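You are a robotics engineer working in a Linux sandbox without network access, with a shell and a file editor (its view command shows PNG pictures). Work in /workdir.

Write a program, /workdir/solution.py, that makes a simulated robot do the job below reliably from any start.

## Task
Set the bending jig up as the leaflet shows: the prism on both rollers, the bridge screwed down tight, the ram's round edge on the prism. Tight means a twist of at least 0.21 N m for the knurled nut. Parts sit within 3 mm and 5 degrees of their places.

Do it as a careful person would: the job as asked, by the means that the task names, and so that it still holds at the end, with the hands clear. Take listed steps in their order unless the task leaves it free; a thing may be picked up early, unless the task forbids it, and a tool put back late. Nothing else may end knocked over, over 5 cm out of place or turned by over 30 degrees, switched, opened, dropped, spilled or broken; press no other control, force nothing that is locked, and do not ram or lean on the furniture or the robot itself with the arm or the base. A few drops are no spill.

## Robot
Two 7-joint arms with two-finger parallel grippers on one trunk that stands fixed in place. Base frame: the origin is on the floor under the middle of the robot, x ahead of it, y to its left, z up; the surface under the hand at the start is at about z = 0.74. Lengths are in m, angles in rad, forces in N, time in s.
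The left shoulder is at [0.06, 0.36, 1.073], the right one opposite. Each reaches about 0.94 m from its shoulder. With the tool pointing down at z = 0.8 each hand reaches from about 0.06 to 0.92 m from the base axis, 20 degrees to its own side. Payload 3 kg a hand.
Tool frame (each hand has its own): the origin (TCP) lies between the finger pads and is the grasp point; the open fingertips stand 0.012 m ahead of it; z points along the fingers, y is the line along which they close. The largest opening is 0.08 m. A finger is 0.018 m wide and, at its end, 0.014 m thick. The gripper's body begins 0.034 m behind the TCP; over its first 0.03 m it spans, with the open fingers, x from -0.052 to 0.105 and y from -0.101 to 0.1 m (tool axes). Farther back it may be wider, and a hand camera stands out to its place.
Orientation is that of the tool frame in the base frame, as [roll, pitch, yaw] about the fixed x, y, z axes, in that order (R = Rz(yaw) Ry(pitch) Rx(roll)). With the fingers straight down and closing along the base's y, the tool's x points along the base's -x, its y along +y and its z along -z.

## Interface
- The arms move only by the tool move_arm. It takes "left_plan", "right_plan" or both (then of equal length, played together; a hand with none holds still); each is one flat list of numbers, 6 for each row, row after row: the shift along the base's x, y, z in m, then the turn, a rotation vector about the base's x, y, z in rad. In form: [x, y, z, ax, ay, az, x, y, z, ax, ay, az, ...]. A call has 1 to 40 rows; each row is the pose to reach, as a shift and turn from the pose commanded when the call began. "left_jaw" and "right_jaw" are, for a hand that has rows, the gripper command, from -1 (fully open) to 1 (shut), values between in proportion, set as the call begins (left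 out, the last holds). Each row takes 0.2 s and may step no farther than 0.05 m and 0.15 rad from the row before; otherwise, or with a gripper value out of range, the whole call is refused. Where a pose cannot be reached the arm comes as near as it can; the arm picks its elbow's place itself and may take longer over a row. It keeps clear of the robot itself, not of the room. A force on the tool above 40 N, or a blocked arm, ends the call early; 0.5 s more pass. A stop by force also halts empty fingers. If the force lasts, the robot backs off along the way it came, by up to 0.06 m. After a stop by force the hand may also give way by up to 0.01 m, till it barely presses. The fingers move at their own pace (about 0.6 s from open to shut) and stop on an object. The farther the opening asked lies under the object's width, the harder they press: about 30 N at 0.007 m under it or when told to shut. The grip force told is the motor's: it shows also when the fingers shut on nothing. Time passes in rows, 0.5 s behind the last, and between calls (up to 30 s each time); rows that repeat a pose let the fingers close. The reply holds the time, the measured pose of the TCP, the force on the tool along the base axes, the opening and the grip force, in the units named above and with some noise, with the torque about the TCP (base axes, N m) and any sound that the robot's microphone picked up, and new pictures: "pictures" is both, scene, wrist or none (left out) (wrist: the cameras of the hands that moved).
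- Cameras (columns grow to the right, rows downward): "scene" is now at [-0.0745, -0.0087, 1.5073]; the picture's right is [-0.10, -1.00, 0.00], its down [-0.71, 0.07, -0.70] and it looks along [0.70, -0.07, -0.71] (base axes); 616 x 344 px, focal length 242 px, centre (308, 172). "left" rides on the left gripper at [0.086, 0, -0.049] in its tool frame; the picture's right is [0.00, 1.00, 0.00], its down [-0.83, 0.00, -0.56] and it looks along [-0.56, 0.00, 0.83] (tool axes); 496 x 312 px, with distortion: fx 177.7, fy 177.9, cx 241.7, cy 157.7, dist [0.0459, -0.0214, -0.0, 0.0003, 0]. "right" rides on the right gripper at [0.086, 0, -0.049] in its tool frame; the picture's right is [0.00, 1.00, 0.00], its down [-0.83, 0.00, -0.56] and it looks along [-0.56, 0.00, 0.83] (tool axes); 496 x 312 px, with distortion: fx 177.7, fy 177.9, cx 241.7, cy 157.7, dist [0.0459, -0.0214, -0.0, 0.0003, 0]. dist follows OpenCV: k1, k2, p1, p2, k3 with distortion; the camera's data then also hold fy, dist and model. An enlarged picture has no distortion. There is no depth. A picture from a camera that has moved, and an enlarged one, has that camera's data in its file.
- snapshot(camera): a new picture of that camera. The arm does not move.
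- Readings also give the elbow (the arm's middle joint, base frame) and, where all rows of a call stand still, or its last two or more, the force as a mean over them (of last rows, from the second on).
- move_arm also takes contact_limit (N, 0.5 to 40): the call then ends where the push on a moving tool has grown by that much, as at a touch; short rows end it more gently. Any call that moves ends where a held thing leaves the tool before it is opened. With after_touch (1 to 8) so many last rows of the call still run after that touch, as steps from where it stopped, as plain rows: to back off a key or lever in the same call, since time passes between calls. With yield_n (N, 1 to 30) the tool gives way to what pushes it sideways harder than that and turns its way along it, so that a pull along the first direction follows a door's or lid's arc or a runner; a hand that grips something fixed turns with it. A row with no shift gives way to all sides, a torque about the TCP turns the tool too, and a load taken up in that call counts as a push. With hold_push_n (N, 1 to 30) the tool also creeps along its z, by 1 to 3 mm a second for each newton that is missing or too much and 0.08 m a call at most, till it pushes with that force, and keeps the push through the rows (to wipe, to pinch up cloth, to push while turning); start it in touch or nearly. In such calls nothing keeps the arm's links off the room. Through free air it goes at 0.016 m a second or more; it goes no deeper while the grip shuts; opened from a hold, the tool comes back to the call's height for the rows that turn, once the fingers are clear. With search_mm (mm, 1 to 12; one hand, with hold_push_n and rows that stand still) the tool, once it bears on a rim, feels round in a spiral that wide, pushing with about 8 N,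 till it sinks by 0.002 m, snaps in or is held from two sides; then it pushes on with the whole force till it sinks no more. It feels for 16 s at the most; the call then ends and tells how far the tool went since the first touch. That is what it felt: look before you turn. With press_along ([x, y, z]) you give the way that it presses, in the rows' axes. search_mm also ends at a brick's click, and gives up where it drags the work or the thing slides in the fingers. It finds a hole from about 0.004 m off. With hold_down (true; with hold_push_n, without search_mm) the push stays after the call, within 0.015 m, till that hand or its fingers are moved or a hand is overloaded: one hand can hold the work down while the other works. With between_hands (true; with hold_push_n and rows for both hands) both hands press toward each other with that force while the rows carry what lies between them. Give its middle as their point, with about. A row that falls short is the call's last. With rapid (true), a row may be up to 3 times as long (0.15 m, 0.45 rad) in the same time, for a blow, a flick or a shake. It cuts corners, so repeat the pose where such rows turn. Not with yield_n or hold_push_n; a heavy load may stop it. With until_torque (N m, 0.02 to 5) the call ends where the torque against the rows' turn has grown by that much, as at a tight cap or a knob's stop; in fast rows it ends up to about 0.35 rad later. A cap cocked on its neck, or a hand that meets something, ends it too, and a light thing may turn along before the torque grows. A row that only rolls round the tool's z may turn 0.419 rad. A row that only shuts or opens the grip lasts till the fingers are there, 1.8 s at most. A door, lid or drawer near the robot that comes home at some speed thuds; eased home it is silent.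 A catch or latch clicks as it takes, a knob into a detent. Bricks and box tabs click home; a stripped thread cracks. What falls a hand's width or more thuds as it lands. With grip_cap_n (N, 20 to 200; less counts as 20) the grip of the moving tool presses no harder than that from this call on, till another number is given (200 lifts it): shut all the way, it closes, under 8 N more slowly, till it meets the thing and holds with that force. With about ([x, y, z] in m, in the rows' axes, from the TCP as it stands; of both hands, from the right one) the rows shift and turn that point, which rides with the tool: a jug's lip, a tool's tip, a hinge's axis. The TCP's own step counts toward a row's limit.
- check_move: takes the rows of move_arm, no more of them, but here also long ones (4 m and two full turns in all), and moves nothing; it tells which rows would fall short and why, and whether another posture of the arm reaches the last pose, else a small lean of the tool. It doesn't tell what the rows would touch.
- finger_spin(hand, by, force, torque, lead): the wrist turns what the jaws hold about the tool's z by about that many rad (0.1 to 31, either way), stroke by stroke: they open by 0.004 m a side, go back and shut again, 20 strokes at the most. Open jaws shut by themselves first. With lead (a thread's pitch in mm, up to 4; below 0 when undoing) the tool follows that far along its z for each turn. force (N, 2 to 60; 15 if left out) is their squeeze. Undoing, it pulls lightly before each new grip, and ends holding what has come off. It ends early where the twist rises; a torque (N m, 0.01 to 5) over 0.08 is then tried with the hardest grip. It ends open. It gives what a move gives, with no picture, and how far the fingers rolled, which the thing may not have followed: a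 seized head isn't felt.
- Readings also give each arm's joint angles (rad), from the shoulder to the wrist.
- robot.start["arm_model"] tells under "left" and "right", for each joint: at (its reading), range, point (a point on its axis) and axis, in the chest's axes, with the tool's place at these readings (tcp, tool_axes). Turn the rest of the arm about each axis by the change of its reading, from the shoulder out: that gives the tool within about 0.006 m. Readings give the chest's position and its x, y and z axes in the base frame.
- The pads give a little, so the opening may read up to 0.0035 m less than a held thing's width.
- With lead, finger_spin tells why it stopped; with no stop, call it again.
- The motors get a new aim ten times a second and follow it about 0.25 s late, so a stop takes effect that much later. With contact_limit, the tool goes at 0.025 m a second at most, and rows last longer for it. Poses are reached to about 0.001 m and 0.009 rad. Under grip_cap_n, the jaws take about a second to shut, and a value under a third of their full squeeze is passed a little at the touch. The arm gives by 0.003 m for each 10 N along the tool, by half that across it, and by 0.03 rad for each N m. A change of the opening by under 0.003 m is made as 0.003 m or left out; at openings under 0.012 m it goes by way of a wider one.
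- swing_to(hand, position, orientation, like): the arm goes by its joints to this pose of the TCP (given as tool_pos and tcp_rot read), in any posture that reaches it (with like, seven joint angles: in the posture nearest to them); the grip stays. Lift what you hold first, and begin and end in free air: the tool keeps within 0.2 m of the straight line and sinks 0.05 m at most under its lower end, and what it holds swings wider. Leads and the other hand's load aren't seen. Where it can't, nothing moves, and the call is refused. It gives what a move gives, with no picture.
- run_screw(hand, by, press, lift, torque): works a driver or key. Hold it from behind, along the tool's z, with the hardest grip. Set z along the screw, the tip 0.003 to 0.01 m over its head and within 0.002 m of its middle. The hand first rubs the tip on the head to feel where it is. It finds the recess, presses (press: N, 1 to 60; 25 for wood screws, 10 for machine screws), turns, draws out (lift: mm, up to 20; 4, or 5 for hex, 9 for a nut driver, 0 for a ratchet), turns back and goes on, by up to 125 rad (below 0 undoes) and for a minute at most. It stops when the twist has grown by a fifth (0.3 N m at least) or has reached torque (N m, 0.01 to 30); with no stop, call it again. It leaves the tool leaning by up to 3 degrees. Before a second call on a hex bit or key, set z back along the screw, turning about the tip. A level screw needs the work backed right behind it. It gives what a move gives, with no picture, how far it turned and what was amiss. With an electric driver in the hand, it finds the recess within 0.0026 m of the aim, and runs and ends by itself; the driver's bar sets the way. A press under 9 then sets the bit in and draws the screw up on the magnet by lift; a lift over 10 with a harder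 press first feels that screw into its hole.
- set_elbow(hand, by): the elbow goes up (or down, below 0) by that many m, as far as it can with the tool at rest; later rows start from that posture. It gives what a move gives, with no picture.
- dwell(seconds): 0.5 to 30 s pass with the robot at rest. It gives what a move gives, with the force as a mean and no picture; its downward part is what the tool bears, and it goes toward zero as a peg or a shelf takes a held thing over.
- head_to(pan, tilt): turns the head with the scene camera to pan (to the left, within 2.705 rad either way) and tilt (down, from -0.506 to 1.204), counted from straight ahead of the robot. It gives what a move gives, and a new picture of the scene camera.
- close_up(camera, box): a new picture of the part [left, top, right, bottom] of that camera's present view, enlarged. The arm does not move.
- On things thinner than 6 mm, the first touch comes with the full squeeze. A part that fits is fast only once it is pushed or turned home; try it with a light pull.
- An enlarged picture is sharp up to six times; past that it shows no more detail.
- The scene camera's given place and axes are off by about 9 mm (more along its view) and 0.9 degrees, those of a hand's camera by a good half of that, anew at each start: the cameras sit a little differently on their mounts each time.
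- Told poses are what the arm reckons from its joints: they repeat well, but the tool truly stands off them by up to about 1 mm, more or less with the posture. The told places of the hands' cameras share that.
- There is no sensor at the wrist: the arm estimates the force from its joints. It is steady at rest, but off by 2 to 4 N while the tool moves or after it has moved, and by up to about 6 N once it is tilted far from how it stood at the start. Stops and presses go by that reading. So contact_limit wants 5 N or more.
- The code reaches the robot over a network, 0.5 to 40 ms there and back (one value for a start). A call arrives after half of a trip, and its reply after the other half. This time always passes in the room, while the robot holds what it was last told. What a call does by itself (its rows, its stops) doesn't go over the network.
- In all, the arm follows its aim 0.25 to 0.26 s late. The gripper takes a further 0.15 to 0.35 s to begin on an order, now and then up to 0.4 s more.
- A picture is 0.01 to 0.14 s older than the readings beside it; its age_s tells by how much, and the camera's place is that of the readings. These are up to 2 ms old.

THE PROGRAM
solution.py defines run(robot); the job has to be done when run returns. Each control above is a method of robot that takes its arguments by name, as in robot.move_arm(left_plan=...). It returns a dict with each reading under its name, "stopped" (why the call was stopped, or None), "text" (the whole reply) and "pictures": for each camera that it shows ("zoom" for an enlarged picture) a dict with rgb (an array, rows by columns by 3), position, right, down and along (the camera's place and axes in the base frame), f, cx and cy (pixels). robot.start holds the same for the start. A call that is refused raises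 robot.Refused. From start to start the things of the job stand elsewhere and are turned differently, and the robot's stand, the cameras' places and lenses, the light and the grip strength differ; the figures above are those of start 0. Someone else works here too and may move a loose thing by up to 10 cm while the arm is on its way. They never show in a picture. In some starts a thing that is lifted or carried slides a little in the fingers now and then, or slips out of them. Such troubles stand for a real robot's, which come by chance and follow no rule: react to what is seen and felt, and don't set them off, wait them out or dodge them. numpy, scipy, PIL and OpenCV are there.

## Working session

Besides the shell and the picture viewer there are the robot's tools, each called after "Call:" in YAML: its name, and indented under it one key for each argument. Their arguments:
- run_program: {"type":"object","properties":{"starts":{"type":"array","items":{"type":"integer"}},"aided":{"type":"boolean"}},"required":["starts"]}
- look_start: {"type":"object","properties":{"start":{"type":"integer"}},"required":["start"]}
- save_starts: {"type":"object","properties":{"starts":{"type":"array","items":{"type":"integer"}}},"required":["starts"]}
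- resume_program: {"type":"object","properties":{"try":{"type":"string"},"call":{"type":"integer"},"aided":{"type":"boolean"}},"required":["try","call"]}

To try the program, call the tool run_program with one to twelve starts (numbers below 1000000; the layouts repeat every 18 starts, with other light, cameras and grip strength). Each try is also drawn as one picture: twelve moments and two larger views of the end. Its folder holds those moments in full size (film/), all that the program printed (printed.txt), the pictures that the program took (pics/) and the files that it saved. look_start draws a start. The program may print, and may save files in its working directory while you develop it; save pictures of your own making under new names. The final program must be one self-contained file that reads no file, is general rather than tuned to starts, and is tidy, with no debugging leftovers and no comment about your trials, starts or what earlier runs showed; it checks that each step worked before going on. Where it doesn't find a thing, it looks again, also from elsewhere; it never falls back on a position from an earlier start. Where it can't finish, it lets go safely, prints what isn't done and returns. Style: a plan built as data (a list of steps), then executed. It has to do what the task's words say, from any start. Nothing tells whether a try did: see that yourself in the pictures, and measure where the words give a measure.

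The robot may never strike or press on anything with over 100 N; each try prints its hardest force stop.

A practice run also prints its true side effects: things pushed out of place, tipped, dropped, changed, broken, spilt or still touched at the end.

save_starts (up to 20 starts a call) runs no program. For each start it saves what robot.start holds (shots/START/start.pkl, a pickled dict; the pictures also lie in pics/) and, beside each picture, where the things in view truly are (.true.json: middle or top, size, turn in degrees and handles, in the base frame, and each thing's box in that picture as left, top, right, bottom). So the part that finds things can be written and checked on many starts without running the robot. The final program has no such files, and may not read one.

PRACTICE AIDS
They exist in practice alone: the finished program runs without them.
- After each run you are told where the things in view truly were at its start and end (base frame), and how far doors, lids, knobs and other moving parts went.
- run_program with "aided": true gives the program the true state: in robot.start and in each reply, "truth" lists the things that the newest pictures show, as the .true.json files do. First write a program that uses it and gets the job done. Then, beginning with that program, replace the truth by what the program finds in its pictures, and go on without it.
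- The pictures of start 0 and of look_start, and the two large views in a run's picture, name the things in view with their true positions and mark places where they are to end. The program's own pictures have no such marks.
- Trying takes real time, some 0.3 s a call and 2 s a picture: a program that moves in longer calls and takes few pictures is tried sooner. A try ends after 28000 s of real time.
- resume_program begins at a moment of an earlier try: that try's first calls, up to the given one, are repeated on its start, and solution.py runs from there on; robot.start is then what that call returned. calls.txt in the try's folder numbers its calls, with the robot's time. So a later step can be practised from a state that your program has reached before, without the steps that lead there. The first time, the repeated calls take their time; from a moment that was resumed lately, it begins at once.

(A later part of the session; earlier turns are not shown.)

```bash
cd /workdir && cat src/b_models.py src/c_find.py
```

```text
# ---------------------------------------------------------------- the things of the job
# Each lies in its own frame with z up from its underside. The jig's x runs along the prism, its y along the bridge.

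POST_Y, SPAN_X = 0.048, 0.05
ROLLER_Z, PRISM_Z, BRIDGE_Z, NUT_Z, RAM_Z, STUD_Z = 0.0348, 0.0445, 0.1043, 0.1223, 0.0845, 0.14
CAMERA = frame((0.086, 0, -0.0485), rot(-0.5975 * Y) @ rot(np.pi / 2 * Z))


def rectangle(x, y, z):
    return [(-x, -y, z), (x, -y, z), (x, y, z), (-x, y, z), (-x, -y, z)]


def jig_shape():
    s = Shape().box((-0.095, 0.095), (-0.065, 0.065), (0, 0.016))
    for k in (-1, 1):
        post, x = shift(y=k * POST_Y), k * SPAN_X
        s.round([(0.0089, 0.016), (0.0089, BRIDGE_Z)], post, rims=[1])
        s.round([(0.005, BRIDGE_Z), (0.005, 0.1213)], post, rims=[0])
        s.round([(0.004, 0.1213), (0.004, 0.138), (0.003, STUD_Z)], post, rims=[2])
        s.box((x - 0.004, x + 0.004), (-0.024, 0.024), (0.016, 0.034))
        for j in (-1, 1):
            s.box((x - 0.011, x + 0.011), (j * 0.0308, j * 0.034), (0.016, 0.042))
            s.box((x - 0.011, x + 0.011), (j * 0.024, j * 0.0308), (0.016, 0.034))
            for i in (-1, 1):
                s.box((x + i * 0.0056, x + i * 0.011), (j * 0.024, j * 0.0308), (0.034, 0.042))
        for px, py in ((0.072, 0.024), (0.072, -0.024), (0.084, 0)):
            s.round([(0.003, 0.016), (0.003, 0.0527), (0.0012, 0.0543)], shift(k * px, py), rims=[1])
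    return s


def board_shape():
    s = Shape().box((-0.07, 0.07), (-0.075, 0.075), (0, 0.0078))
    for y in (-0.057, -0.013):
        s.box((-0.055, 0.055), (y - 0.003, y + 0.003), (0.0078, 0.0157))
        for x in (-0.038, -0.022, 0.022, 0.038):
            s.box((x - 0.002, x + 0.002), (y - 0.003, y + 0.003), (0.0157, 0.02), drawn=False)
    for x in (-0.03, 0.03):
        s.round([(0.003, 0.0078), (0.003, 0.015)], shift(x, 0.045))
    return s


def bridge_shape():
    s = Shape().box((-0.016, 0.016), (-0.063, 0.063), (0, 0.018))
    for z in (0, 0.018):
        s.polyline(rectangle(0.008, 0.0226, z)).circle(0.0054, z, shift(y=POST_Y)).circle(0.0054, z, shift(y=-POST_Y))
    return s


def ram_shape():
    nose = [(0.005 * np.cos(a), 0.005 - 0.005 * np.sin(a)) for a in np.linspace(0.2, np.pi / 2, 5)]
    side = [(k * x, z) for x, z in [(0.0068, 0.062), (0.0068, 0.012)] + nose for k in (-1, 1)]
    s = Shape().solid(np.array([(x, y, z) for x, z in side for y in (-0.0218, 0.0218)]))
    return s.round([(0.012, 0.062), (0.012, 0.0743), (0.009, 0.0773)])


def nut_shape():
    s = Shape().round([(0.0138, 0.005), (0.0138, 0.015)]).round([(0.008, 0), (0.008, 0.005)], rims=[0])
    return s.circle(0.0042, 0.015).circle(0.0042, 0)


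SHAPES = {
    "jig": jig_shape(),
    "board": board_shape(),
    "holder": Shape().box((-0.025, 0.025), (-0.04, 0.04), (0, 0.028)).polyline(rectangle(0.008, 0.023, 0.028)),
    "leaflet": Shape().solid(np.vstack([corners((-0.21, 0.21), (-0.094, 0.094), (0,)),
                                        corners((-0.21, 0.21), (0,), (0.265,))])),
    "roller": Shape().round([(0.0045, -0.03), (0.005, -0.0294), (0.005, 0.0294), (0.0045, 0.03)],
                            shift(z=0.005) @ turn(X, np.pi / 2)),
    "prism": Shape().box((-0.08, 0.08), (-0.02, 0.02), (0, 0.04)),
    "bridge": bridge_shape(),
    "nut": nut_shape(),
    "ram": ram_shape(),
}


def body_shape():
    """The gripper without its fingers, in the tool's frame."""
    s = Shape().solid(np.vstack([corners((-0.016, 0.016), (-0.095, 0.095), (-0.034,)),
                                 corners((-0.02, 0.02), (-0.101, 0.101), (-0.04, -0.1))]), False)
    s.box((-0.052, -0.028), (-0.016, 0.016), (-0.081, -0.044), False)
    s.solid(apply(CAMERA, corners((-0.015, 0.015), (-0.014, 0.014), (-0.028, 0.002))), False)
    s.solid(np.vstack([corners((0.025,), (-0.006, 0.006), (-0.104, -0.088)),
                       corners((0.08,), (-0.006, 0.006), (-0.08, -0.064))]), False)
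    s.round([(0.032, -0.11), (0.032, -0.09)], drawn=False).round([(0.045, -0.19), (0.045, -0.11)], drawn=False)
    return s.box((-0.022, 0.022), (-0.104, 0.104), (-0.14, -0.1), False)


@lru_cache(64)
def finger_shape(gap):
    """Both fingers at an opening; the lines are the dark pads' edges that the hand's camera sees."""
    s, g = Shape(), gap / 2
    for k in (-1, 1):
        inner, root, outer = k * (g + np.array([0.0005, 0.008, 0.0089]))
        s.box((-0.0088, 0.0088), (k * g, k * (g + 0.0142)), (-0.006, 0.012), False)
        s.solid(np.vstack([corners((-0.0088, 0.0088), (root, k * (g + 0.0142)), (-0.006,)),
                           corners((-0.0105, 0.0105), (k * (g + 0.01), k * (g + 0.026)), (-0.023, -0.034))]), False)
        s.polyline([(0.0088, inner, 0.0087), (0.0088, outer, 0.0087), (0.0088, outer, -0.006)])
        s.polyline([(x, y, -0.0061) for x, y in ((0.0088, inner), (0.0088, root), (-0.0088, root), (-0.0088, inner))])
    return s


BODY = body_shape()
PALM = Shape().box((-0.016, 0.016), (-0.095, 0.095), (-0.05, -0.034), False)


class Handling(NamedTuple):
    """How a part is held and put in."""
    holds: list  # points between the pads, each with the line along which they close and the part's width there
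    makeshifts: list  # more of them, only good for moving it on the table
    presses: list  # points over which fingertips may bear on it to slide it
    alike: list  # the turns that leave the part as it was
    back: float  # how far the tool's origin stays behind the point that is held
    entry: float  # how high over its seat it is clear of the jig
    release: float = 0.0  # how high over its seat it is let go
    press: float = 0.004  # how much farther the hand goes to feel it bear
    rest: float = 0.0  # how high over its seat it then stays

    @property
    def rise(self):
        return self.entry - self.release + 0.012


def spins(axis, step, through=(0, 0, 0)):
    return np.array([frame(through) @ turn(axis, a) @ inv(frame(through)) for a in deg(np.arange(0, 360, step))])


def products(first, second):
    return (np.asarray(first)[:, None] @ np.asarray(second)[None]).reshape(-1, 4, 4)


HANDLING = {
    "roller": Handling(holds=[((0, 0, 0.005), T[:3, 0], 0.01) for T in spins(Y, 10)[:18]],
                       makeshifts=[((0, 0, 0.005), Y, 0.06)],
                       presses=[(0, 0, 0.005)], alike=products(spins(Z, 180), spins(Y, 10, (0, 0, 0.005))),
                       back=0.0085, entry=0.013),
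    "prism": Handling(holds=[((x, 0, 0.02), Y, 0.04) for x in (-0.031, 0.031)], makeshifts=[((0, 0, 0.02), Y, 0.04)],
                      presses=corners((0, -0.045, 0.045), (0,), (0.02,)), alike=spins(Z, 180),
                      back=0.008, entry=0.016),
    "bridge": Handling(holds=[((0, y, 0.009), X, 0.032) for y in (0, -0.012, 0.012)],
                       makeshifts=[((0, y, 0.009), X, 0.032) for y in (-0.03, 0.03)],
                       presses=corners((0,), (-0.034, 0.034, -0.056, 0.056), (0.009,)), alike=spins(Z, 180),
                       back=0.007, entry=0.041),
    "nut": Handling(holds=[((0, 0, 0.01), T[:3, 0], 0.0276) for T in spins(Z, 15)[:12]], makeshifts=[],
                    presses=[(0, 0, 0.01)], alike=spins(Z, 15),
                    back=0.005, entry=0.0225, release=0.0082, rest=0.0075),
    "ram": Handling(holds=[((0, 0, 0.0608), Y, 0.0436)], makeshifts=[((0, 0, z), Y, 0.0436) for z in (0.025, 0.042)],
                    presses=corners((0,), (0, -0.01, 0.01), (0.033,)), alike=spins(Z, 180),
                    back=0.0035, entry=0.044, release=0.0035, press=0.0),
}


TURNS = {"nut": spins(Z, 1), "roller": products(spins(Z, 180), spins(Y, 1, (0, 0, 0.005)))}
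THIN = {"bridge": Z, "ram": X}


def on_edge(part):
    """Whether a flat part stands on a narrow side."""
    return part.kind in THIN and abs(part.pose[2, :3] @ THIN[part.kind]) < 0.3


def aligned(kind, pose, like):
    """Of the poses in which a thing looks the same, the one that is turned least from another."""
    poses = pose @ TURNS.get(kind, spins(Z, 180))
    return poses[np.argmax((poses[:, :3, :3] * like[:3, :3]).sum(axis=(1, 2)))]


# ---------------------------------------------------------------- finding things

TINTS = {"table": (0, 0, -0.1), "grey": (0.135, 0.075, -0.1), "dark": (0.115, 0.1, -0.7),
         "wood": (0.31, -0.18, -0.35), "brass": (0.28, -0.42, -0.4), "blue": (-0.1, 0.29, -0.5)}
COLOURS = {"jig": {"dark"}, "leaflet": set(TINTS) - {"table"}, "board": {"wood"}, "holder": {"wood"},
           "prism": {"grey"}, "bridge": {"blue"}, "nut": {"brass"}, "ram": {"grey", "dark"},
           "roller": {"grey", "dark"}, "fingers": {"grey", "dark"}}
ON_TABLE, LOOSE = (0.005, 0.005, 0, 0, 0, 0.15), (0.003, 0.003, 0.003, 0.25, 0.25, 0.25)
WIDE, MIDDLING = (0.004, 0.003, 0.002, 0.001, 0.0007), (0.003, 0.0015, 0.0007)
CLOSE = (0.0025, 0.0015, 0.001, 0.0005, 0.0003)


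def lying(kind, tilt=0.0, axis=Y):
    """The pose of a thing that is tilted by some degrees, with its middle over the origin and its lowest point at zero."""
    shape, pose = SHAPES[kind], turn(axis, deg(tilt))
    return shift(*-apply(pose, shape.middle)[:2], -apply(pose, shape.vertices)[:, 2].min()) @ pose


class Lie(NamedTuple):
    """A way in which a thing rests."""
    pose: np.ndarray
    yaws: list  # the turns about the vertical that look different
    doubt: float = 0.0  # what speaks against it
    spread: tuple = ON_TABLE


HALF_ROUND, ALL_ROUND = deg(np.arange(0, 180, 7.5)), deg(np.arange(0, 360, 7.5))
LIES = {kind: [Lie(lying(kind), HALF_ROUND)] for kind in SHAPES}
LIES["leaflet"] = [Lie(lying("leaflet"), deg(np.arange(45, 136, 3)))]
LIES["board"] = [Lie(lying("board"), ALL_ROUND)]
LIES["bridge"] += [Lie(lying("bridge", 90), HALF_ROUND, 0.05)]
LIES["ram"] = [Lie(lying("ram", 84.4), ALL_ROUND), Lie(lying("ram", 90, X), ALL_ROUND, 0.12)]
LIES["nut"] = [Lie(lying("nut"), [0.0]), Lie(lying("nut", 180), [0.0], 0.03), Lie(lying("nut", 90), ALL_ROUND[::2], 0.03)]
LIES["nut"] += [Lie(lying("nut", tilt), ALL_ROUND[::2], 0.08, LOOSE) for tilt in (25, 50, 155)]


def around(point, reach):
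    return np.array([point[:2] - reach, point[:2] + reach])


class Chart:
    """A view's colours laid out on a level plane."""

    def __init__(self, view, z, area, step):
        self.eye, self.z, self.low, self.step = view.pose[:3, 3], z, area[0], step
        x, y = np.meshgrid(*(np.arange(a, b, step) for a, b in area.T))
        self.points = np.dstack([x, y, np.full_like(x, z)])
        pixels = view.project(self.points)
        self.seen = view.inside(pixels, 1)
        off = (view.tints(pixels)[:, :, None] - np.array(list(TINTS.values()))) / (0.05, 0.05, 0.22)
        likely = np.exp(-0.5 * np.minimum((off ** 2).sum(axis=-1), 100))
        self.shares = dict(zip(TINTS, np.moveaxis(likely / likely.sum(axis=-1, keepdims=True), -1, 0) * self.seen))

    def cover(self, thing, floor, ceiling, low, size):
        """The cells that a thing covers as seen from the eye, counting what of it lies between two heights."""
        mask = np.zeros(size, np.float32)
        for tips in thing.shape.tips:
            p = apply(thing.pose, tips)
            if p[:, 2].max() > floor:
                drop = self.eye[2] - np.clip(p[:, 2:], floor, min(ceiling, self.eye[2] - 0.005))
                flat = self.eye[:2] + (p[:, :2] - self.eye[:2]) * (self.eye[2] - self.z) / drop
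                cells = np.clip((flat - low) / self.step, -3e4, 3e4)
                cv2.fillConvexPoly(mask, cv2.convexHull(np.int32(cells * 16)), 1, shift=4)
        return mask

    def template(self, thing, low, size):
        """Weights that give one for the thing's colour all within its silhouette and none on the rim round it."""
        bottom = thing.hull[:, 2].min()
        floor = thing.middle[2] if thing.kind in ("ram", "roller") else bottom
        inside = self.cover(thing, floor, bottom + 0.042 if thing.kind in ("jig", "leaflet") else np.inf, low, size)
        rim = cv2.dilate(inside, np.ones((9, 9))) - inside
        return inside / max(inside.sum(), 1) - rim / max(rim.sum(), 1)

    def evidence(self, kind, screens):
        """How surely each cell has the colour of a kind, and the same with the hidden cells left open."""
        share, hidden = sum(self.shares[colour] for colour in COLOURS[kind]), ~self.seen
        for screen in screens:
            hidden |= cv2.dilate(self.cover(screen, self.z, np.inf, self.low, share.shape), np.ones((3, 3))) > 0
            if COLOURS[kind] & (COLOURS[screen.kind] | ({"grey"} if screen.kind == "jig" else set())):
                margin = np.ones((2 * round(0.003 / self.step) + 1,) * 2)
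                share = share * (cv2.dilate(self.cover(screen, 0, np.inf, self.low, share.shape), margin) == 0)
        return np.float32(share), np.float32(np.maximum(share, 0.4 * hidden))


def cell_size(thing):
    return np.clip(np.sqrt(np.sort(np.ptp(thing.shape.bounds, axis=0))[1:].prod()) / 24, 0.0012, 0.005)


def table_top(view):
    """The low and high corners of the table's top, within the arms' range."""
    chart = Chart(view, LEVEL, RANGE, 0.008)
    green = cv2.morphologyEx(np.uint8(chart.shares["table"] > 0.5), cv2.MORPH_OPEN, np.ones((7, 7)))
    return np.percentile(chart.points[green > 0][:, :2], [2, 98], axis=0)


def matches(view, kind, lie, area, screens):
    """Poses of a thing on the table whose silhouette fits the view's colours."""
    thing = Thing(kind, SHAPES[kind], shift(z=LEVEL) @ lie.pose)
    span, step = np.ptp(thing.hull, axis=0), cell_size(thing)
    chart = Chart(view, min(thing.middle[2], LEVEL + 0.02), area, step)
    share, evidence = chart.evidence(kind, screens)
    half = int((0.55 * np.hypot(*span[:2]) + min(span[2], 0.04)) / step) + 5
    play, found = int(0.4 * span[:2].max() / step) + 2, []
    padded = cv2.copyMakeBorder(evidence, *[half + play] * 4, cv2.BORDER_CONSTANT, value=0.4)
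    mass = cv2.GaussianBlur(share, (0, 0), 0.3 * np.sqrt(span[0] * span[1]) / step)
    for _ in range(8):
        _, peak, _, (i, j) = cv2.minMaxLoc(mass)
        if peak < 0.15:
            break
        cv2.circle(mass, (i, j), int(0.6 * span[:2].max() / step), 0, -1)
        seed, window, row = chart.points[j, i, :2], padded[j:, i:][:2 * (half + play) + 1, :2 * (half + play) + 1], []
        for yaw in lie.yaws:
            pose = shift(*seed) @ turn(Z, yaw) @ thing.pose
            template = chart.template(thing.at(pose), seed - half * step, (2 * half + 1,) * 2)
            _, score, _, at = cv2.minMaxLoc(cv2.matchTemplate(window, template, cv2.TM_CCORR))
            row.append((score, thing.at(shift(*(np.array(at) - play) * step) @ pose)))
        peaks = [m for k, m in enumerate(row) if m[0] >= max(0.25, *(row[(k + d) % len(row)][0] for d in range(-2, 3)))]
        found += [match for _, match in sorted(peaks, key=lambda m: -m[0])[:4]]
    return found


def likeness(view, thing, others):
    """How well the colours in and round a thing's silhouette bear it out, up to one."""
    area = around(thing.middle, 0.6 * np.linalg.norm(np.ptp(thing.shape.bounds, axis=0)) + 0.03)
    chart = Chart(view, min(thing.middle[2], thing.hull[:, 2].min() + 0.02), area, cell_size(thing))
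    evidence = chart.evidence(thing.kind, others + view.hand)[1]
    return float((chart.template(thing, chart.low, evidence.shape) * evidence).sum())


def settle(thing, eye, others):
    """Moves a small thing along the line of sight, from the table up to the board or the jig if it lies over one."""
    way = eye - thing.middle
    for other in others:
        height = {("nut", "board"): 0.0078, ("roller", "board"): 0.0157, ("nut", "jig"): 0.016}.get(
            (thing.kind, other.kind))
        if height:
            pose = shift(*way * height / way[2]) @ thing.pose
            if (np.abs(apply(inv(other.pose), thing.at(pose).middle)) < other.shape.bounds[1])[:2].all():
                thing.pose = pose


def refine(thing, views, others, spread, starts=1, about=None, widths=MIDDLING, marks=(), least=0.2):
    """Fits a thing, and marks that go with it, to the views from some starts within the spread; gives the supports."""
    pairs = [(view, mark, others + view.hand) for view in views for mark in (thing, *marks)]
    freedom = Freedom(thing, spread, frame(thing.middle) if about is None else about)
    return best_fit(pairs, freedom, starts, widths, least)


def search(view, kind, others, area, guesses=()):
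    """The things of a kind that a view shows in an area, each with a merit up to two, the likeliest first."""
    found, tries = [], [(guess.at(guess.pose), -0.06 * bool(guess.views), ON_TABLE) for guess in guesses]
    for lie in LIES[kind]:
        for thing in matches(view, kind, lie, area, others + view.hand):
            settle(thing, view.pose[:3, 3], others)
            tries.append((thing, lie.doubt, lie.spread))
    for thing, doubt, spread in tries:
        support = refine(thing, [view], others, spread, 3)[0]
        found.append((support + likeness(view, thing, others) - doubt, thing))
    found.sort(key=lambda m: -m[0])
    size = np.ptp(SHAPES[kind].bounds, axis=0).max()
    return [(merit, t) for k, (merit, t) in enumerate(found)
            if all(np.linalg.norm(t.middle - u.middle) > 0.6 * size for _, u in found[:k])]


def calibrate(views, jig, others):
    """Finds how a camera sits; a hand's goes by its pads, and also tells where the jig stands. Gives the supports."""
    mount, pads, sightings = views[0].mount, [(view, part, ()) for view in views for part in view.hand[:1]], []
    freedoms = [Freedom(mount, (0.009, 0.009, 0.02, 0.02, 0.02, 0.02))]
    if pads:
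        best_fit(pads, Freedom(mount, (0.008, 0.008, 0.014, 0, 0, 0.01)), 30, WIDE)
        freedoms = [Freedom(mount, (0.0006, 0.0006, 0.0006, 0.012, 0.012, 0.012), inv(CAMERA)),
                    Freedom(jig, (0.02, 0.02, 0, 0, 0, 0.05))]
    for view in views:
        for _, seen in search(view, "jig", others, around(jig.place, 0.17))[:1]:
            seen.pose = aligned("jig", seen.pose, jig.pose)
            if refine(seen, [view], others, (0.006, 0.006, 0.012, 0.015, 0.015, 0.08), 8, widths=WIDE)[0] > 0.55:
                sightings.append((view, view.project(seen.hull) / view.focal))
    if not sightings:
        return [0.0]

    def misses(value):
        for freedom, part in zip(freedoms, np.split(value, [6])):
            freedom.set(part)
        return np.concatenate([value] + [(v.project(jig.hull) / v.focal - p).ravel() / 0.001 for v, p in sightings])

    misses(least_squares(misses, np.concatenate([f.value for f in freedoms]), loss="soft_l1").x)
    edges = fit([(view, jig, others + view.hand) for view in views] + 4 * pads, freedoms, CLOSE)
    return supports(edges[:len(views)])
```

```bash
cd /workdir && cat src/d_arm.py
```

```text
# ---------------------------------------------------------------- the arm's links

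class Chain:
    """An arm's joints, from the model that the robot tells."""

    def __init__(self, start, hand):
        model = start["arm_model"][hand]
        chest = frame(start["chest position"], np.transpose(start["chest axes"]))
        self.at = np.array(model["at"], float)
        self.low, self.high = np.transpose(model["range"])
        self.axes = unit(np.array(model["axis"], float)) @ chest[:3, :3].T
        self.points = apply(chest, model["point"])
        self.tool = chest @ frame(model["tcp"], Rotation.from_matrix(np.transpose(model["tool_axes"])).as_matrix())
        self.shoulder = self.points[1]
        elbow, wrist, flange = self.points[3], self.points[5], apply(self.tool, -0.207 * Z)
        back = self.axes[4] * np.sign(self.axes[4] @ (elbow - wrist))
        balls = [(3, elbow, 0.085), (5, flange, 0.055), (5, wrist, 0.055), (5, apply(self.tool, -0.24 * Z), 0.05)]
        balls += [(4, wrist + s * back, 0.065) for s in (0.17, 0.24, 0.31)]
        balls += [(4, wrist + s * back + k * self.axes[5], 0.05) for s in (0, 0.08) for k in (-0.07, 0.07)]
        self.links, self.centres, self.radii = (np.array(v) for v in zip(*balls))
        self.sideways = max(0.7, (np.abs(self.centres[:, 1]) + self.radii).max() + 0.04)

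    def moves(self, q):
        """How each link has moved from the model's posture."""
        moves, T = [], np.eye(4)
        for axis, point, angle in zip(self.axes, self.points, q - self.at):
            R = rot(axis * angle)
            T = T @ frame(point - R @ point, R)
            moves.append(T)
        return np.array(moves)

    def pose(self, q):
        return self.moves(q)[-1] @ self.tool

    def balls(self, q):
        moves = self.moves(q)[self.links]
        return np.einsum("nij,nj->ni", moves[:, :3, :3], self.centres) + moves[:, :3, 3]

    def slack(self, q):
        return np.minimum(q - self.low, self.high - q)

    def solve(self, q, goal, rounds=12, ease=0.0):
        """The joints nearest to q for a pose of the tool, or None; `ease` draws them away from their stops."""
        q = np.array(q, float)
        for i in range(rounds):
            moves = self.moves(q)
            T = moves[-1] @ self.tool
            error = np.r_[goal[:3, 3] - T[:3, 3], 0.3 * cv2.Rodrigues(goal[:3, :3] @ T[:3, :3].T)[0].ravel()]
            easing = ease and i < rounds - 8
            if np.linalg.norm(error) < 2e-4 and not easing:
                return q
            axes = np.einsum("nij,nj->ni", moves[:, :3, :3], self.axes)
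            points = np.einsum("nij,nj->ni", moves[:, :3, :3], self.points) + moves[:, :3, 3]
            J = np.hstack([np.cross(axes, T[:3, 3] - points), 0.3 * axes]).T
            drift = ease * (np.exp(2 * (self.low - q)) - np.exp(2 * (q - self.high))) if easing else np.zeros(7)
            for _ in range(2):
                step = drift + J.T @ np.linalg.solve(J @ J.T + 1e-4 * np.eye(6), error - J @ drift)
                stuck = (self.slack(q) < 1e-6) & (self.slack(q + step) < 0)
                if not stuck.any():
                    break
                J[:, stuck] = 0
            q = np.clip(q + step / max(1, np.abs(step).max() / 0.4), self.low, self.high)
        return None

    def follow(self, q, poses):
        """The joints along a row of poses, or None where the arm can't keep to it."""
        path = []
        for pose in poses:
            last, q = q, self.solve(q, pose)
            if q is None or np.abs(q - last).max() > 0.6:
                return None
            path.append(q)
        return path

    def eased(self, q, pose):
        """Joints that lie farther from their stops, or None, and their pose: the given one, lifted into free air."""
        pose = raised(pose, max(pose[2, 3], LEVEL + 0.22))
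        return self.solve(q, pose, rounds=60, ease=0.5), pose

    def span(self, poses):
        """How far from the shoulder the wrist has to be, at the least."""
        way = poses[..., :3, 3] - self.shoulder
        along = (way * poses[..., :3, 2]).sum(axis=-1)
        return np.hypot(along - 0.207, np.linalg.norm(np.cross(way, poses[..., :3, 2]), axis=-1) - 0.088)


# ---------------------------------------------------------------- keeping clear

class Room:
    """The table's top and the things that are known on it."""

    def __init__(self):
        self.area, self.things, self.jig = RANGE, [], None

    def loose(self, kind):
        return [t for t in self.things if t.kind == kind and t.seat is None]

    def besides(self, thing):
        return [t for t in self.things if t is not thing]

    def taken(self, thing, skip=None):
        """Whether another of its kind is already known to lie there."""
        return any(t.kind == thing.kind and np.linalg.norm(t.middle - thing.middle) < 0.015 for t in self.besides(skip))

    def seated(self, kind):
        return [t for t in self.things if t.kind == kind and t.seat is not None]

    def swap(self, thing, new):
        self.things[self.things.index(thing)] = new
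        return new

    def clearance(self, tool, parts, skip=(), most=0.02):
        """How near the parts that ride with the tool come to the table and the things."""
        for part in parts:
            pose = tool @ part.pose
            tips, (low, high) = apply(pose, part.shape.vertices), part.shape.bounds
            most = min(most, tips[:, 2].min() - LEVEL)
            for thing in self.things:
                T, berth = inv(pose) @ thing.pose, 0.005 * (thing.kind == "leaflet")
                hull, reach = apply(T, thing.shape.hull), most + berth
                if thing in skip or (hull.min(axis=0) > high + reach).any() or (hull.max(axis=0) < low - reach).any():
                    continue
                points = apply(T, thing.shape.skin)
                points = points[((points > low - reach) & (points < high + reach)).all(axis=1)]
                if len(points):
                    most = min(most, part.shape.distance(points).min() - berth, thing.distance(tips).min() - berth)
                if most < 0:
                    return most
        return most

    def admits(self, chain, q):
        """Whether the arm's links keep off the table, the things and the sides."""
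        centres, radii = chain.balls(q), chain.radii + 0.01
        if (centres[:, 2] - radii < LEVEL).any() or (np.abs(centres[:, 1]) + radii > chain.sideways).any():
            return False
        return all((thing.distance(centres) > radii).all() for thing in self.things)

    def follow(self, chain, q, poses):
        """The joints at the end of a row of poses, or None where the arm can't keep to it with room to spare."""
        path = chain.follow(q, poses)
        fine = path and all(chain.slack(p).min() > 0.03 and p[3] > 0.62 and self.admits(chain, p) for p in path)
        return path[-1] if fine else None


def hand_parts(gap, load=None):
    """What rides with the tool, in its frame."""
    parts = [Thing("hand", BODY, np.eye(4)), Thing("fingers", finger_shape(round(gap, 4)), np.eye(4))]
    return parts + [load] * (load is not None)


def glide(A, B, extra_turns):
    """Poses from A to B that turn about the vertical the short way round, and by some full turns more."""
    (yaw, lean), (yaw_b, lean_b) = yaw_and_lean(A), yaw_and_lean(B)
    by = (yaw_b - yaw + np.pi) % (2 * np.pi) - np.pi + 2 * np.pi * extra_turns
    n = int(max(apart(A, B)[0] / 0.04, np.hypot(by, 1.2 * np.linalg.norm(lean_b - lean)) / 0.125)) + 1
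    return [tool_pose(A[:3, 3] + s * (B[:3, 3] - A[:3, 3]), yaw + s * by, lean + s * (lean_b - lean))
            for s in np.arange(1, n + 1) / n]


def route(room, chain, q, start, goal, parts):
    """A way up, across and down that keeps clear, with the joints at its end; None if there is none."""
    def clear(poses, margin):
        return all(room.clearance(T, parts, most=margin) >= margin for T in poses)

    def high(poses):
        return all(apply(T @ p.pose, p.shape.vertices)[:, 2].min() > LEVEL + 0.05 for T in poses for p in parts)

    lower, upper = sorted((start[2, 3], goal[2, 3]))
    levels = [z for z in LEVEL + np.array([0.1, 0.15, 0.2, 0.25, 0.31]) if z > lower + 0.01]
    for z in sorted(levels + [lower, upper], key=lambda z: (z < upper, abs(z - upper))):
        A, B = raised(start, z), raised(goal, z)
        up, descent = (line(start, A) if z != start[2, 3] else []), (line(B, goal, 0.02) if z != goal[2, 3] else [])
        if not (high([A, B]) and clear([A, B], 0.01)):
            continue
        if not clear(descent, 0.002):
            return None
        top = room.follow(chain, q, up) if up else q
        if top is None:
            continue
        for inward in (0, 0.12):
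            for turns in sorted((0, -1, 1), key=lambda k: len(glide(A, B, k)))[:2]:
                across = glide(A, B, turns)
                bulge = inward * np.sin(np.linspace(0, np.pi, len(across) + 1)[1:])
                across = [shift(-b) @ T for b, T in zip(bulge, across)]
                across = [T for P, Q in zip([A] + across, across) for T in line(P, Q, 0.048)]
                end = room.follow(chain, top, across + descent)
                if end is not None and high(across) and clear(across, 0.01):
                    return up + across + descent, end
    return None


# ---------------------------------------------------------------- driving an arm

class Trouble(Exception):
    """A step didn't come out as meant."""


class Arm:
    def __init__(self, robot, hand, room):
        self.robot, self.hand, self.room = robot, hand, room
        self.chain, self.camera = Chain(robot.start, hand), Camera(robot, hand)
        self.side = 1 if hand == "left" else -1
        self.rest = tool_pose((0.42, 0.5 * self.side, LEVEL + 0.28))
        self.bias, self.jig, self.load, self.width = np.zeros(3), None, None, 0.0
        self.note(robot.start)
        self.aim = self.reading

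    def note(self, reply):
        told = {key[len(self.hand) + 1:]: value for key, value in reply.items() if key.startswith(self.hand)}
        self.reading = frame(told["tool_pos"], Rotation.from_euler("xyz", told["tcp_rot"]).as_matrix())
        self.q, self.gap, self.stop = np.array(told["joint angles"]), told["finger_gap"], reply["stopped"]
        self.force, self.torque = np.array(told["wrist_force"]), np.array(told["torque"])

    @property
    def pose(self):
        return frame(self.bias) @ self.reading

    @property
    def wanted(self):
        return frame(self.bias) @ self.aim

    @property
    def holds(self):
        return self.gap > self.width - 0.006

    def move(self, poses, gap=None, **options):
        """Plays the poses as rows; tells whether the last one was reached."""
        poses = [frame(-self.bias) @ T for T in poses]
        if gap is not None:
            options[self.hand + "_jaw"] = float(np.clip(1 - gap / 0.04, -1, 1))
        if apart(self.aim, poses[0])[0] > 0.045 or apart(self.aim, poses[0])[1] > 0.14:
            poses = line(self.aim, poses[0])[:-1] + poses
        for i in range(0, len(poses), 40):
            start, some = self.aim, poses[i:i + 40]
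            rows = np.array([np.r_[T[:3, 3] - start[:3, 3], rotvec(T[:3, :3] @ start[:3, :3].T)] for T in some])
            for last, row in zip(rows[:, 3:], rows[1:, 3:]):
                if last @ row < -4:
                    row -= 2 * np.pi * unit(row)
            self.note(self.robot.move_arm(**{self.hand + "_plan": np.ravel(rows).tolist()}, **options))
            self.aim = some[-1]
            if self.stop and "on the row's line" in self.stop:
                way = unit(self.aim[:3, 3] - start[:3, 3])
                self.aim = frame(way * (way @ (self.reading - self.aim)[:3, 3])) @ self.aim
            distance, angle = apart(self.aim, self.reading)
            if distance > 0.0025 or angle > 0.025 or (self.stop and "measured one" in self.stop):
                self.aim = self.reading
            if self.stop or distance > 0.006 or angle > 0.06:
                return False
        return True

    def go(self, goal, step=0.02, seen=None, **options):
        """Goes straight to the goal; told where the tool was seen to be, it makes up for that too."""
        goal = goal if seen is None else goal @ inv(seen) @ self.wanted
        return self.move(line(self.wanted, goal, step), **options)

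    def jaws(self, gap):
        """Opens or shuts the fingers, and waits for them."""
        self.move([self.wanted], gap)

    def travel(self, goal, gap=None):
        """Goes up, across and down to the goal, with what the hand holds."""
        for fresh in (False, True):
            way = route(self.room, self.chain, self.q, self.pose, goal, hand_parts(max(self.gap, gap or 0), self.load))
            if way:
                if not self.move(way[0] + [goal], gap):
                    raise Trouble(f"the {self.hand} arm stopped on its way ({self.stop})")
                return
            if not fresh:
                self.relax()
        raise Trouble(f"the {self.hand} arm has no clear way")

    def relax(self):
        """Brings the joints away from their stops, with the tool in free air."""
        q, pose = self.chain.eased(self.q, self.pose)
        if self.move(line(self.pose, pose), contact_limit=15) and q is not None:
            angles = Rotation.from_matrix(pose[:3, :3]).as_euler("xyz")
            with contextlib.suppress(self.robot.Refused):
                self.note(self.robot.swing_to(hand=self.hand, position=pose[:3, 3].tolist(),
                                              orientation=angles.tolist(), like=q.tolist()))
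                self.aim = self.reading

    def park(self):
        if apart(self.pose, self.rest)[0] > 0.02:
            self.travel(self.rest)

    def look(self, points=None):
        """A picture of the hand's camera, which also tells the tool's place more truly than the readings do."""
        view = self.camera.take(points, self.pose @ CAMERA)
        tool = view.told @ inv(CAMERA)
        view.hand = [Thing("fingers", shape, tool) for shape in (finger_shape(round(self.gap, 4)), PALM)]
        self.bias += (0.5 if self.bias.any() else 1) * (tool[:3, 3] - self.pose[:3, 3])
        view.tool, view.closer = tool, self.look
        return view
```

```bash
cd /workdir && cat src/e_choose.py
```

```text
# ---------------------------------------------------------------- choosing grips

HOVER, LONGEST = 0.07, 0.712


class Grip(NamedTuple):
    arm: Arm
    part: Thing
    pose: np.ndarray  # of the tool, in the part's frame
    width: float
    opening: float = 0.0
    goal: np.ndarray = None  # the part's pose when it is let go

    @property
    def grasp(self):
        return self.part.pose @ self.pose


@lru_cache
def grip_poses(kind, rough):
    """Poses of the tool in a part's frame, with their costs and the part's widths; rough ones only serve to move it."""
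    handling, poses, costs, widths = HANDLING[kind], [], [], []
    sits = list(itertools.product((0, -8, 8) if rough else (0,), (0, 0.002, 0.004)))
    backs = [turn(X, deg(roll)) @ shift(z=-handling.back - more) for roll, more in sits]
    for (point, axis, width), sign in itertools.product(handling.holds + handling.makeshifts * rough, (1, -1)):
        z = unit(np.cross(axis, Y)) if abs(axis @ Y) < 0.9 else -Z
        approaches = frame(point, np.column_stack([np.cross(sign * axis, z), sign * axis, z])) @ spins(Y, 5)
        poses.append(products(approaches, backs))
        off_middle = 600 * np.linalg.norm(point - SHAPES[kind].middle)
        costs += [off_middle + abs(roll) + 3000 * more for roll, more in sits] * len(approaches)
        widths += [width] * len(poses[-1])
    return np.vstack(poses), np.array(costs), np.array(widths)


def pinches(grip):
    """Whether both pads come down far enough beside the part to take it."""
    x, y, z = apply(inv(grip.pose), grip.part.shape.skin).T
    y = y[(np.abs(x) < 0.0075) & (z < 0.0095) & (z > -0.0055)]
    return len(y) > 0 and min(y.max(), -y.min()) > 0.44 * grip.width


def awkwardness(arm, poses, steepest=53):
    """A cost for each of some poses of the tool: its lean in degrees, with more for a long reach or a far turn."""
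    lean = np.degrees(np.arccos(np.clip(-poses[:, 2, 2], -1, 1)))
    span, way = arm.chain.span(poses), poses[:, :3, 3] - arm.chain.shoulder
    outward = (unit(way[:, :2]) * poses[:, :2, 0]).sum(axis=1)
    cost = lean * (1 if steepest < 60 else 0.2) + 400 * np.maximum(span - 0.67, 0) + 8 * (1 + outward)
    return np.where((lean < steepest) & (span < LONGEST), cost - 30 * arm.side * way[:, 1], np.inf)


def placing_costs(arm, load, goals):
    """The ram is taken lying, and so is stood upright with the hand about level."""
    return awkwardness(arm, goals @ inv(load.pose), 112 if load.kind == "ram" and goals[0, 2, 2] > 0.99 else 53)


def placings(arm, load, width, goals, skip=(), least=0.001):
    """Each (cost, number) of a goal at which the hand has room to let go of its load, the cheapest first."""
    costs = placing_costs(arm, load, goals)
    for k in np.argsort(costs)[:16]:
        if np.isfinite(costs[k]):
            room = arm.room.clearance(goals[k] @ inv(load.pose), hand_parts(width + 0.008), skip, 0.004)
            if room > least:
                yield costs[k] + 3000 * (0.004 - room), k


def arrives(arm, q, start, end, rise, parts):
    """The joints with which the arm gets from a pose of the tool to over another and down to it, or None."""
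    over = shift(z=rise) @ end
    for posture, pose in ((q, start), arm.chain.eased(q, start)):
        way = posture is not None and route(arm.room, arm.chain, posture, pose, over, parts)
        there = arm.room.follow(arm.chain, way[1], line(over, end, 0.02)) if way else None
        if there is not None:
            return there
    return None


def open_above(grip):
    """Whether the open hand can come straight down on the part."""
    poses, hand = line(shift(z=HOVER) @ grip.grasp, grip.grasp, 0.012), hand_parts(grip.opening)
    return all(grip.arm.room.clearance(T, hand, most=0.002) > 0.0008 for T in poses)


def workable(grip, rise):
    """Whether the arm can come down on the part, and then bring it to its goal."""
    arm, over, hand = grip.arm, shift(z=HOVER) @ grip.grasp, hand_parts(grip.opening)
    q = arrives(arm, arm.q, arm.pose, grip.grasp, HOVER, hand) if open_above(grip) else None
    q = None if q is None else arm.chain.solve(q, over)
    if q is None:
        return False
    things, arm.room.things = arm.room.things, arm.room.besides(grip.part)
    q = arrives(arm, q, over, grip.goal @ grip.pose, rise, hand_parts(grip.width, grip.part.at(inv(grip.pose))))
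    arm.room.things = things
    return q is not None


def choose_grip(arms, parts, goals, rise, rough=False):
    """The best way to take one of the parts and bring it to one of the goals, or None."""
    options, order = [], itertools.count()
    for arm, part in itertools.product(arms, parts):
        poses, costs, widths = grip_poses(part.kind, rough)
        grasps = part.pose @ poses
        lowest = grasps[:, 2, 3] + 0.012 * grasps[:, 2, 2] - np.abs(grasps[:, 2, 0]) * 0.0088
        lowest -= np.abs(grasps[:, 2, 1]) * (widths / 2 + 0.019)
        lifts = np.maximum(LEVEL + 0.0014 - lowest, 0)
        grasps[:, 2, 3] += lifts
        poses = inv(part.pose) @ grasps
        astray = np.minimum(np.linalg.norm(grasps[:, :3, :3] - arm.pose[:3, :3], axis=(1, 2)), 1)
        hovering = np.linalg.norm(arm.pose[:3, 3] - part.middle) < 2 * HOVER
        costs = costs + awkwardness(arm, grasps) + 3000 * lifts + (20 * astray if hovering else 25)
        for k in np.flatnonzero(np.isfinite(costs) & (lifts < (0.009 if rough and part.kind == "nut" else 0.0005))):
            least = placing_costs(arm, part.at(inv(poses[k])), goals).min()
            if np.isfinite(least):
                options.append((costs[k] + least, next(order), costs[k], Grip(arm, part, poses[k], widths[k])))
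    heapq.heapify(options)
    patience = 60
    while options and patience:
        _, _, cost, grip = heapq.heappop(options)
        if grip.goal is not None:
            if workable(grip, rise):
                return grip
            patience -= 1
        elif pinches(grip):
            arm = grip.arm
            room, opening = max(((arm.room.clearance(grip.grasp, hand_parts(opening), most=0.004), opening)
                                 for opening in grip.width + np.array([0.02, 0.01])), key=lambda o: o[0] + 0.1 * o[1])
            cost += 3000 * (0.004 - room) + 500 * (grip.width + 0.02 - opening)
            ends = placings(arm, grip.part.at(inv(grip.pose)), grip.width, goals, [grip.part])
            for more, k in itertools.islice(ends, 2 * int(room > 0.0012)):
                heapq.heappush(options, (cost + more, next(order), cost, grip._replace(opening=opening, goal=goals[k])))
    return None


def free_spot(room, part):
    """A point of the table that is free and near at hand."""
    low, high = np.maximum(room.area[0] + 0.1, (0.42, -0.34)), np.minimum(room.area[1] - 0.1, (0.64, 0.34))
    spots = corners(np.arange(low[0], high[0], 0.02), np.arange(low[1], high[1], 0.02), (LEVEL,))
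    space = np.min([thing.distance(spots + 0.01 * Z) for thing in room.besides(part)], axis=0)
    return spots[np.argmax(np.minimum(space, 0.13) - 0.1 * np.linalg.norm(spots - part.middle, axis=1))]


def free_poses(room, part):
    """Poses of a part on a free spot; an overturned nut is given a quarter turn."""
    yaws, lie = np.arange(0, 360, 15), LIES[part.kind][0].pose
    if part.kind == "ram":
        yaws = np.arange(90, 271, 15)
    elif part.kind == "nut" and part.pose[2, 2] < 0.9:
        lie = lying("nut", 103 if part.pose[2, 2] < -0.5 else 18)  # so far over that it falls the rest of the way
    lies = frame(free_spot(room, part)) @ np.array([turn(Z, deg(yaw)) for yaw in yaws]) @ lie
    return products(lies, HANDLING[part.kind].alike if lie[2, 2] < 0.99 or part.kind == "roller" else [np.eye(4)])


def as_held(arm):
    """Poses of a hand's load on a free spot, however it lies, for which the fingers point straight down."""
    depth = max(apply(arm.load.pose, arm.load.shape.vertices)[:, 2].max(), 0.0135)
    spot = free_spot(arm.room, arm.load.at(arm.pose @ arm.load.pose))
    return frame(spot + depth * Z) @ spins(Z, 15) @ DOWN @ arm.load.pose


def slides(arms, part):
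    """Shifts along the table that bring a part, past all else, nearer and into the open; the best first."""
    room, options = arms[0].room, []

    def cramp(point):
        reach = min(np.linalg.norm((point - arm.chain.shoulder)[:2]) for arm in arms)
        tall = [thing.kind in ("jig", "leaflet") for thing in room.besides(part)]
        space = np.array([thing.distance(point[None])[0] for thing in room.besides(part)])
        return 2 * max(reach - 0.76, 0) + np.maximum(np.where(tall, 0.11, 0.06) - space, 0).sum()

    for angle in deg(np.arange(0, 360, 15)):
        for length in np.arange(0.01, 0.2, 0.01):
            way = length * rot(angle * Z)[:, 0]
            if room.clearance(frame(way + 0.007 * Z), [part], [part], 0.006) < min(0.005, length / 8):
                break
            gain = cramp(part.middle) - cramp(part.middle + way) - 0.15 * length
            options += [(gain, way)] if gain > 0.005 and length > 0.025 else []
    return [way for _, way in sorted(options, key=lambda option: -option[0])]


def choose_push(arms, part, points, ways):
    """A way to set the lowest edge of the shut fingers on one of the points and move it one of the ways, or None."""
    room, hand, options, starts = arms[0].room, hand_parts(0), [], []
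    for point in points:
        poses = np.array([tool_pose(point, yaw, pitch * Y) @ shift(0.0088 * np.sign(pitch), 0, -0.012)
                          for yaw in deg(np.arange(0, 360, 15)) for pitch in deg(np.arange(-40, 41, 5))])
        off_middle = 300 * np.linalg.norm((point - part.middle)[:2])
        options += [(cost + off_middle, arm, pose) for arm in arms for cost, pose in zip(awkwardness(arm, poses), poses)]
    for cost, arm, pose in sorted(options, key=lambda option: option[0]):
        grip = Grip(arm, part, inv(part.pose) @ pose, 0.0)
        if len(starts) > 8 or not ways or not np.isfinite(cost):
            break
        if room.clearance(pose, hand, [part], 0.004) > 0.003 and open_above(grip):
            q = arrives(arm, arm.q, arm.pose, pose, HOVER, hand)
            starts += [(grip, q)] * (q is not None)
    for way, (grip, q) in itertools.product(ways, starts):
        poses = line(grip.grasp, frame(way) @ grip.grasp, 0.015)
        if all(room.clearance(T, hand, [part], 0.004) > 0.003 for T in poses):
            if room.follow(grip.arm.chain, q, poses) is not None:
                return grip._replace(goal=frame(way) @ part.pose)
    return None


def choose_slide(arms, part):
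    """A way to bear on a part's top and draw it to a better place, or None."""
    skin = apply(part.pose, part.shape.skin)
    tops = [np.r_[point[:2], skin[np.linalg.norm((skin - point)[:, :2], axis=1) < 0.016, 2].max() + 0.002]
            for point in apply(part.pose, HANDLING[part.kind].presses)]
    return choose_push(arms, part, tops, slides(arms, part) if part.bottom < LEVEL + 0.003 else [])


def choose_tipping(arms, part):
    """A way to push a part that stands on edge over, toward the side where it has more room, or None."""
    def cramp(way):
        return -min(thing.distance(apply(frame(0.03 * way), part.hull)).min() for thing in arms[0].room.besides(part))

    across, top = unit(part.pose[:3, :3] @ THIN[part.kind] * (1, 1, 0)), part.hull[:, 2].max()
    for way in sorted((across, -across), key=cramp):
        start = np.r_[(part.middle - 0.03 * way)[:2], top - 0.011]
        if grip := choose_push(arms, part, [start], [0.05 * way + 0.009 * Z]):
            return grip
    return None
```

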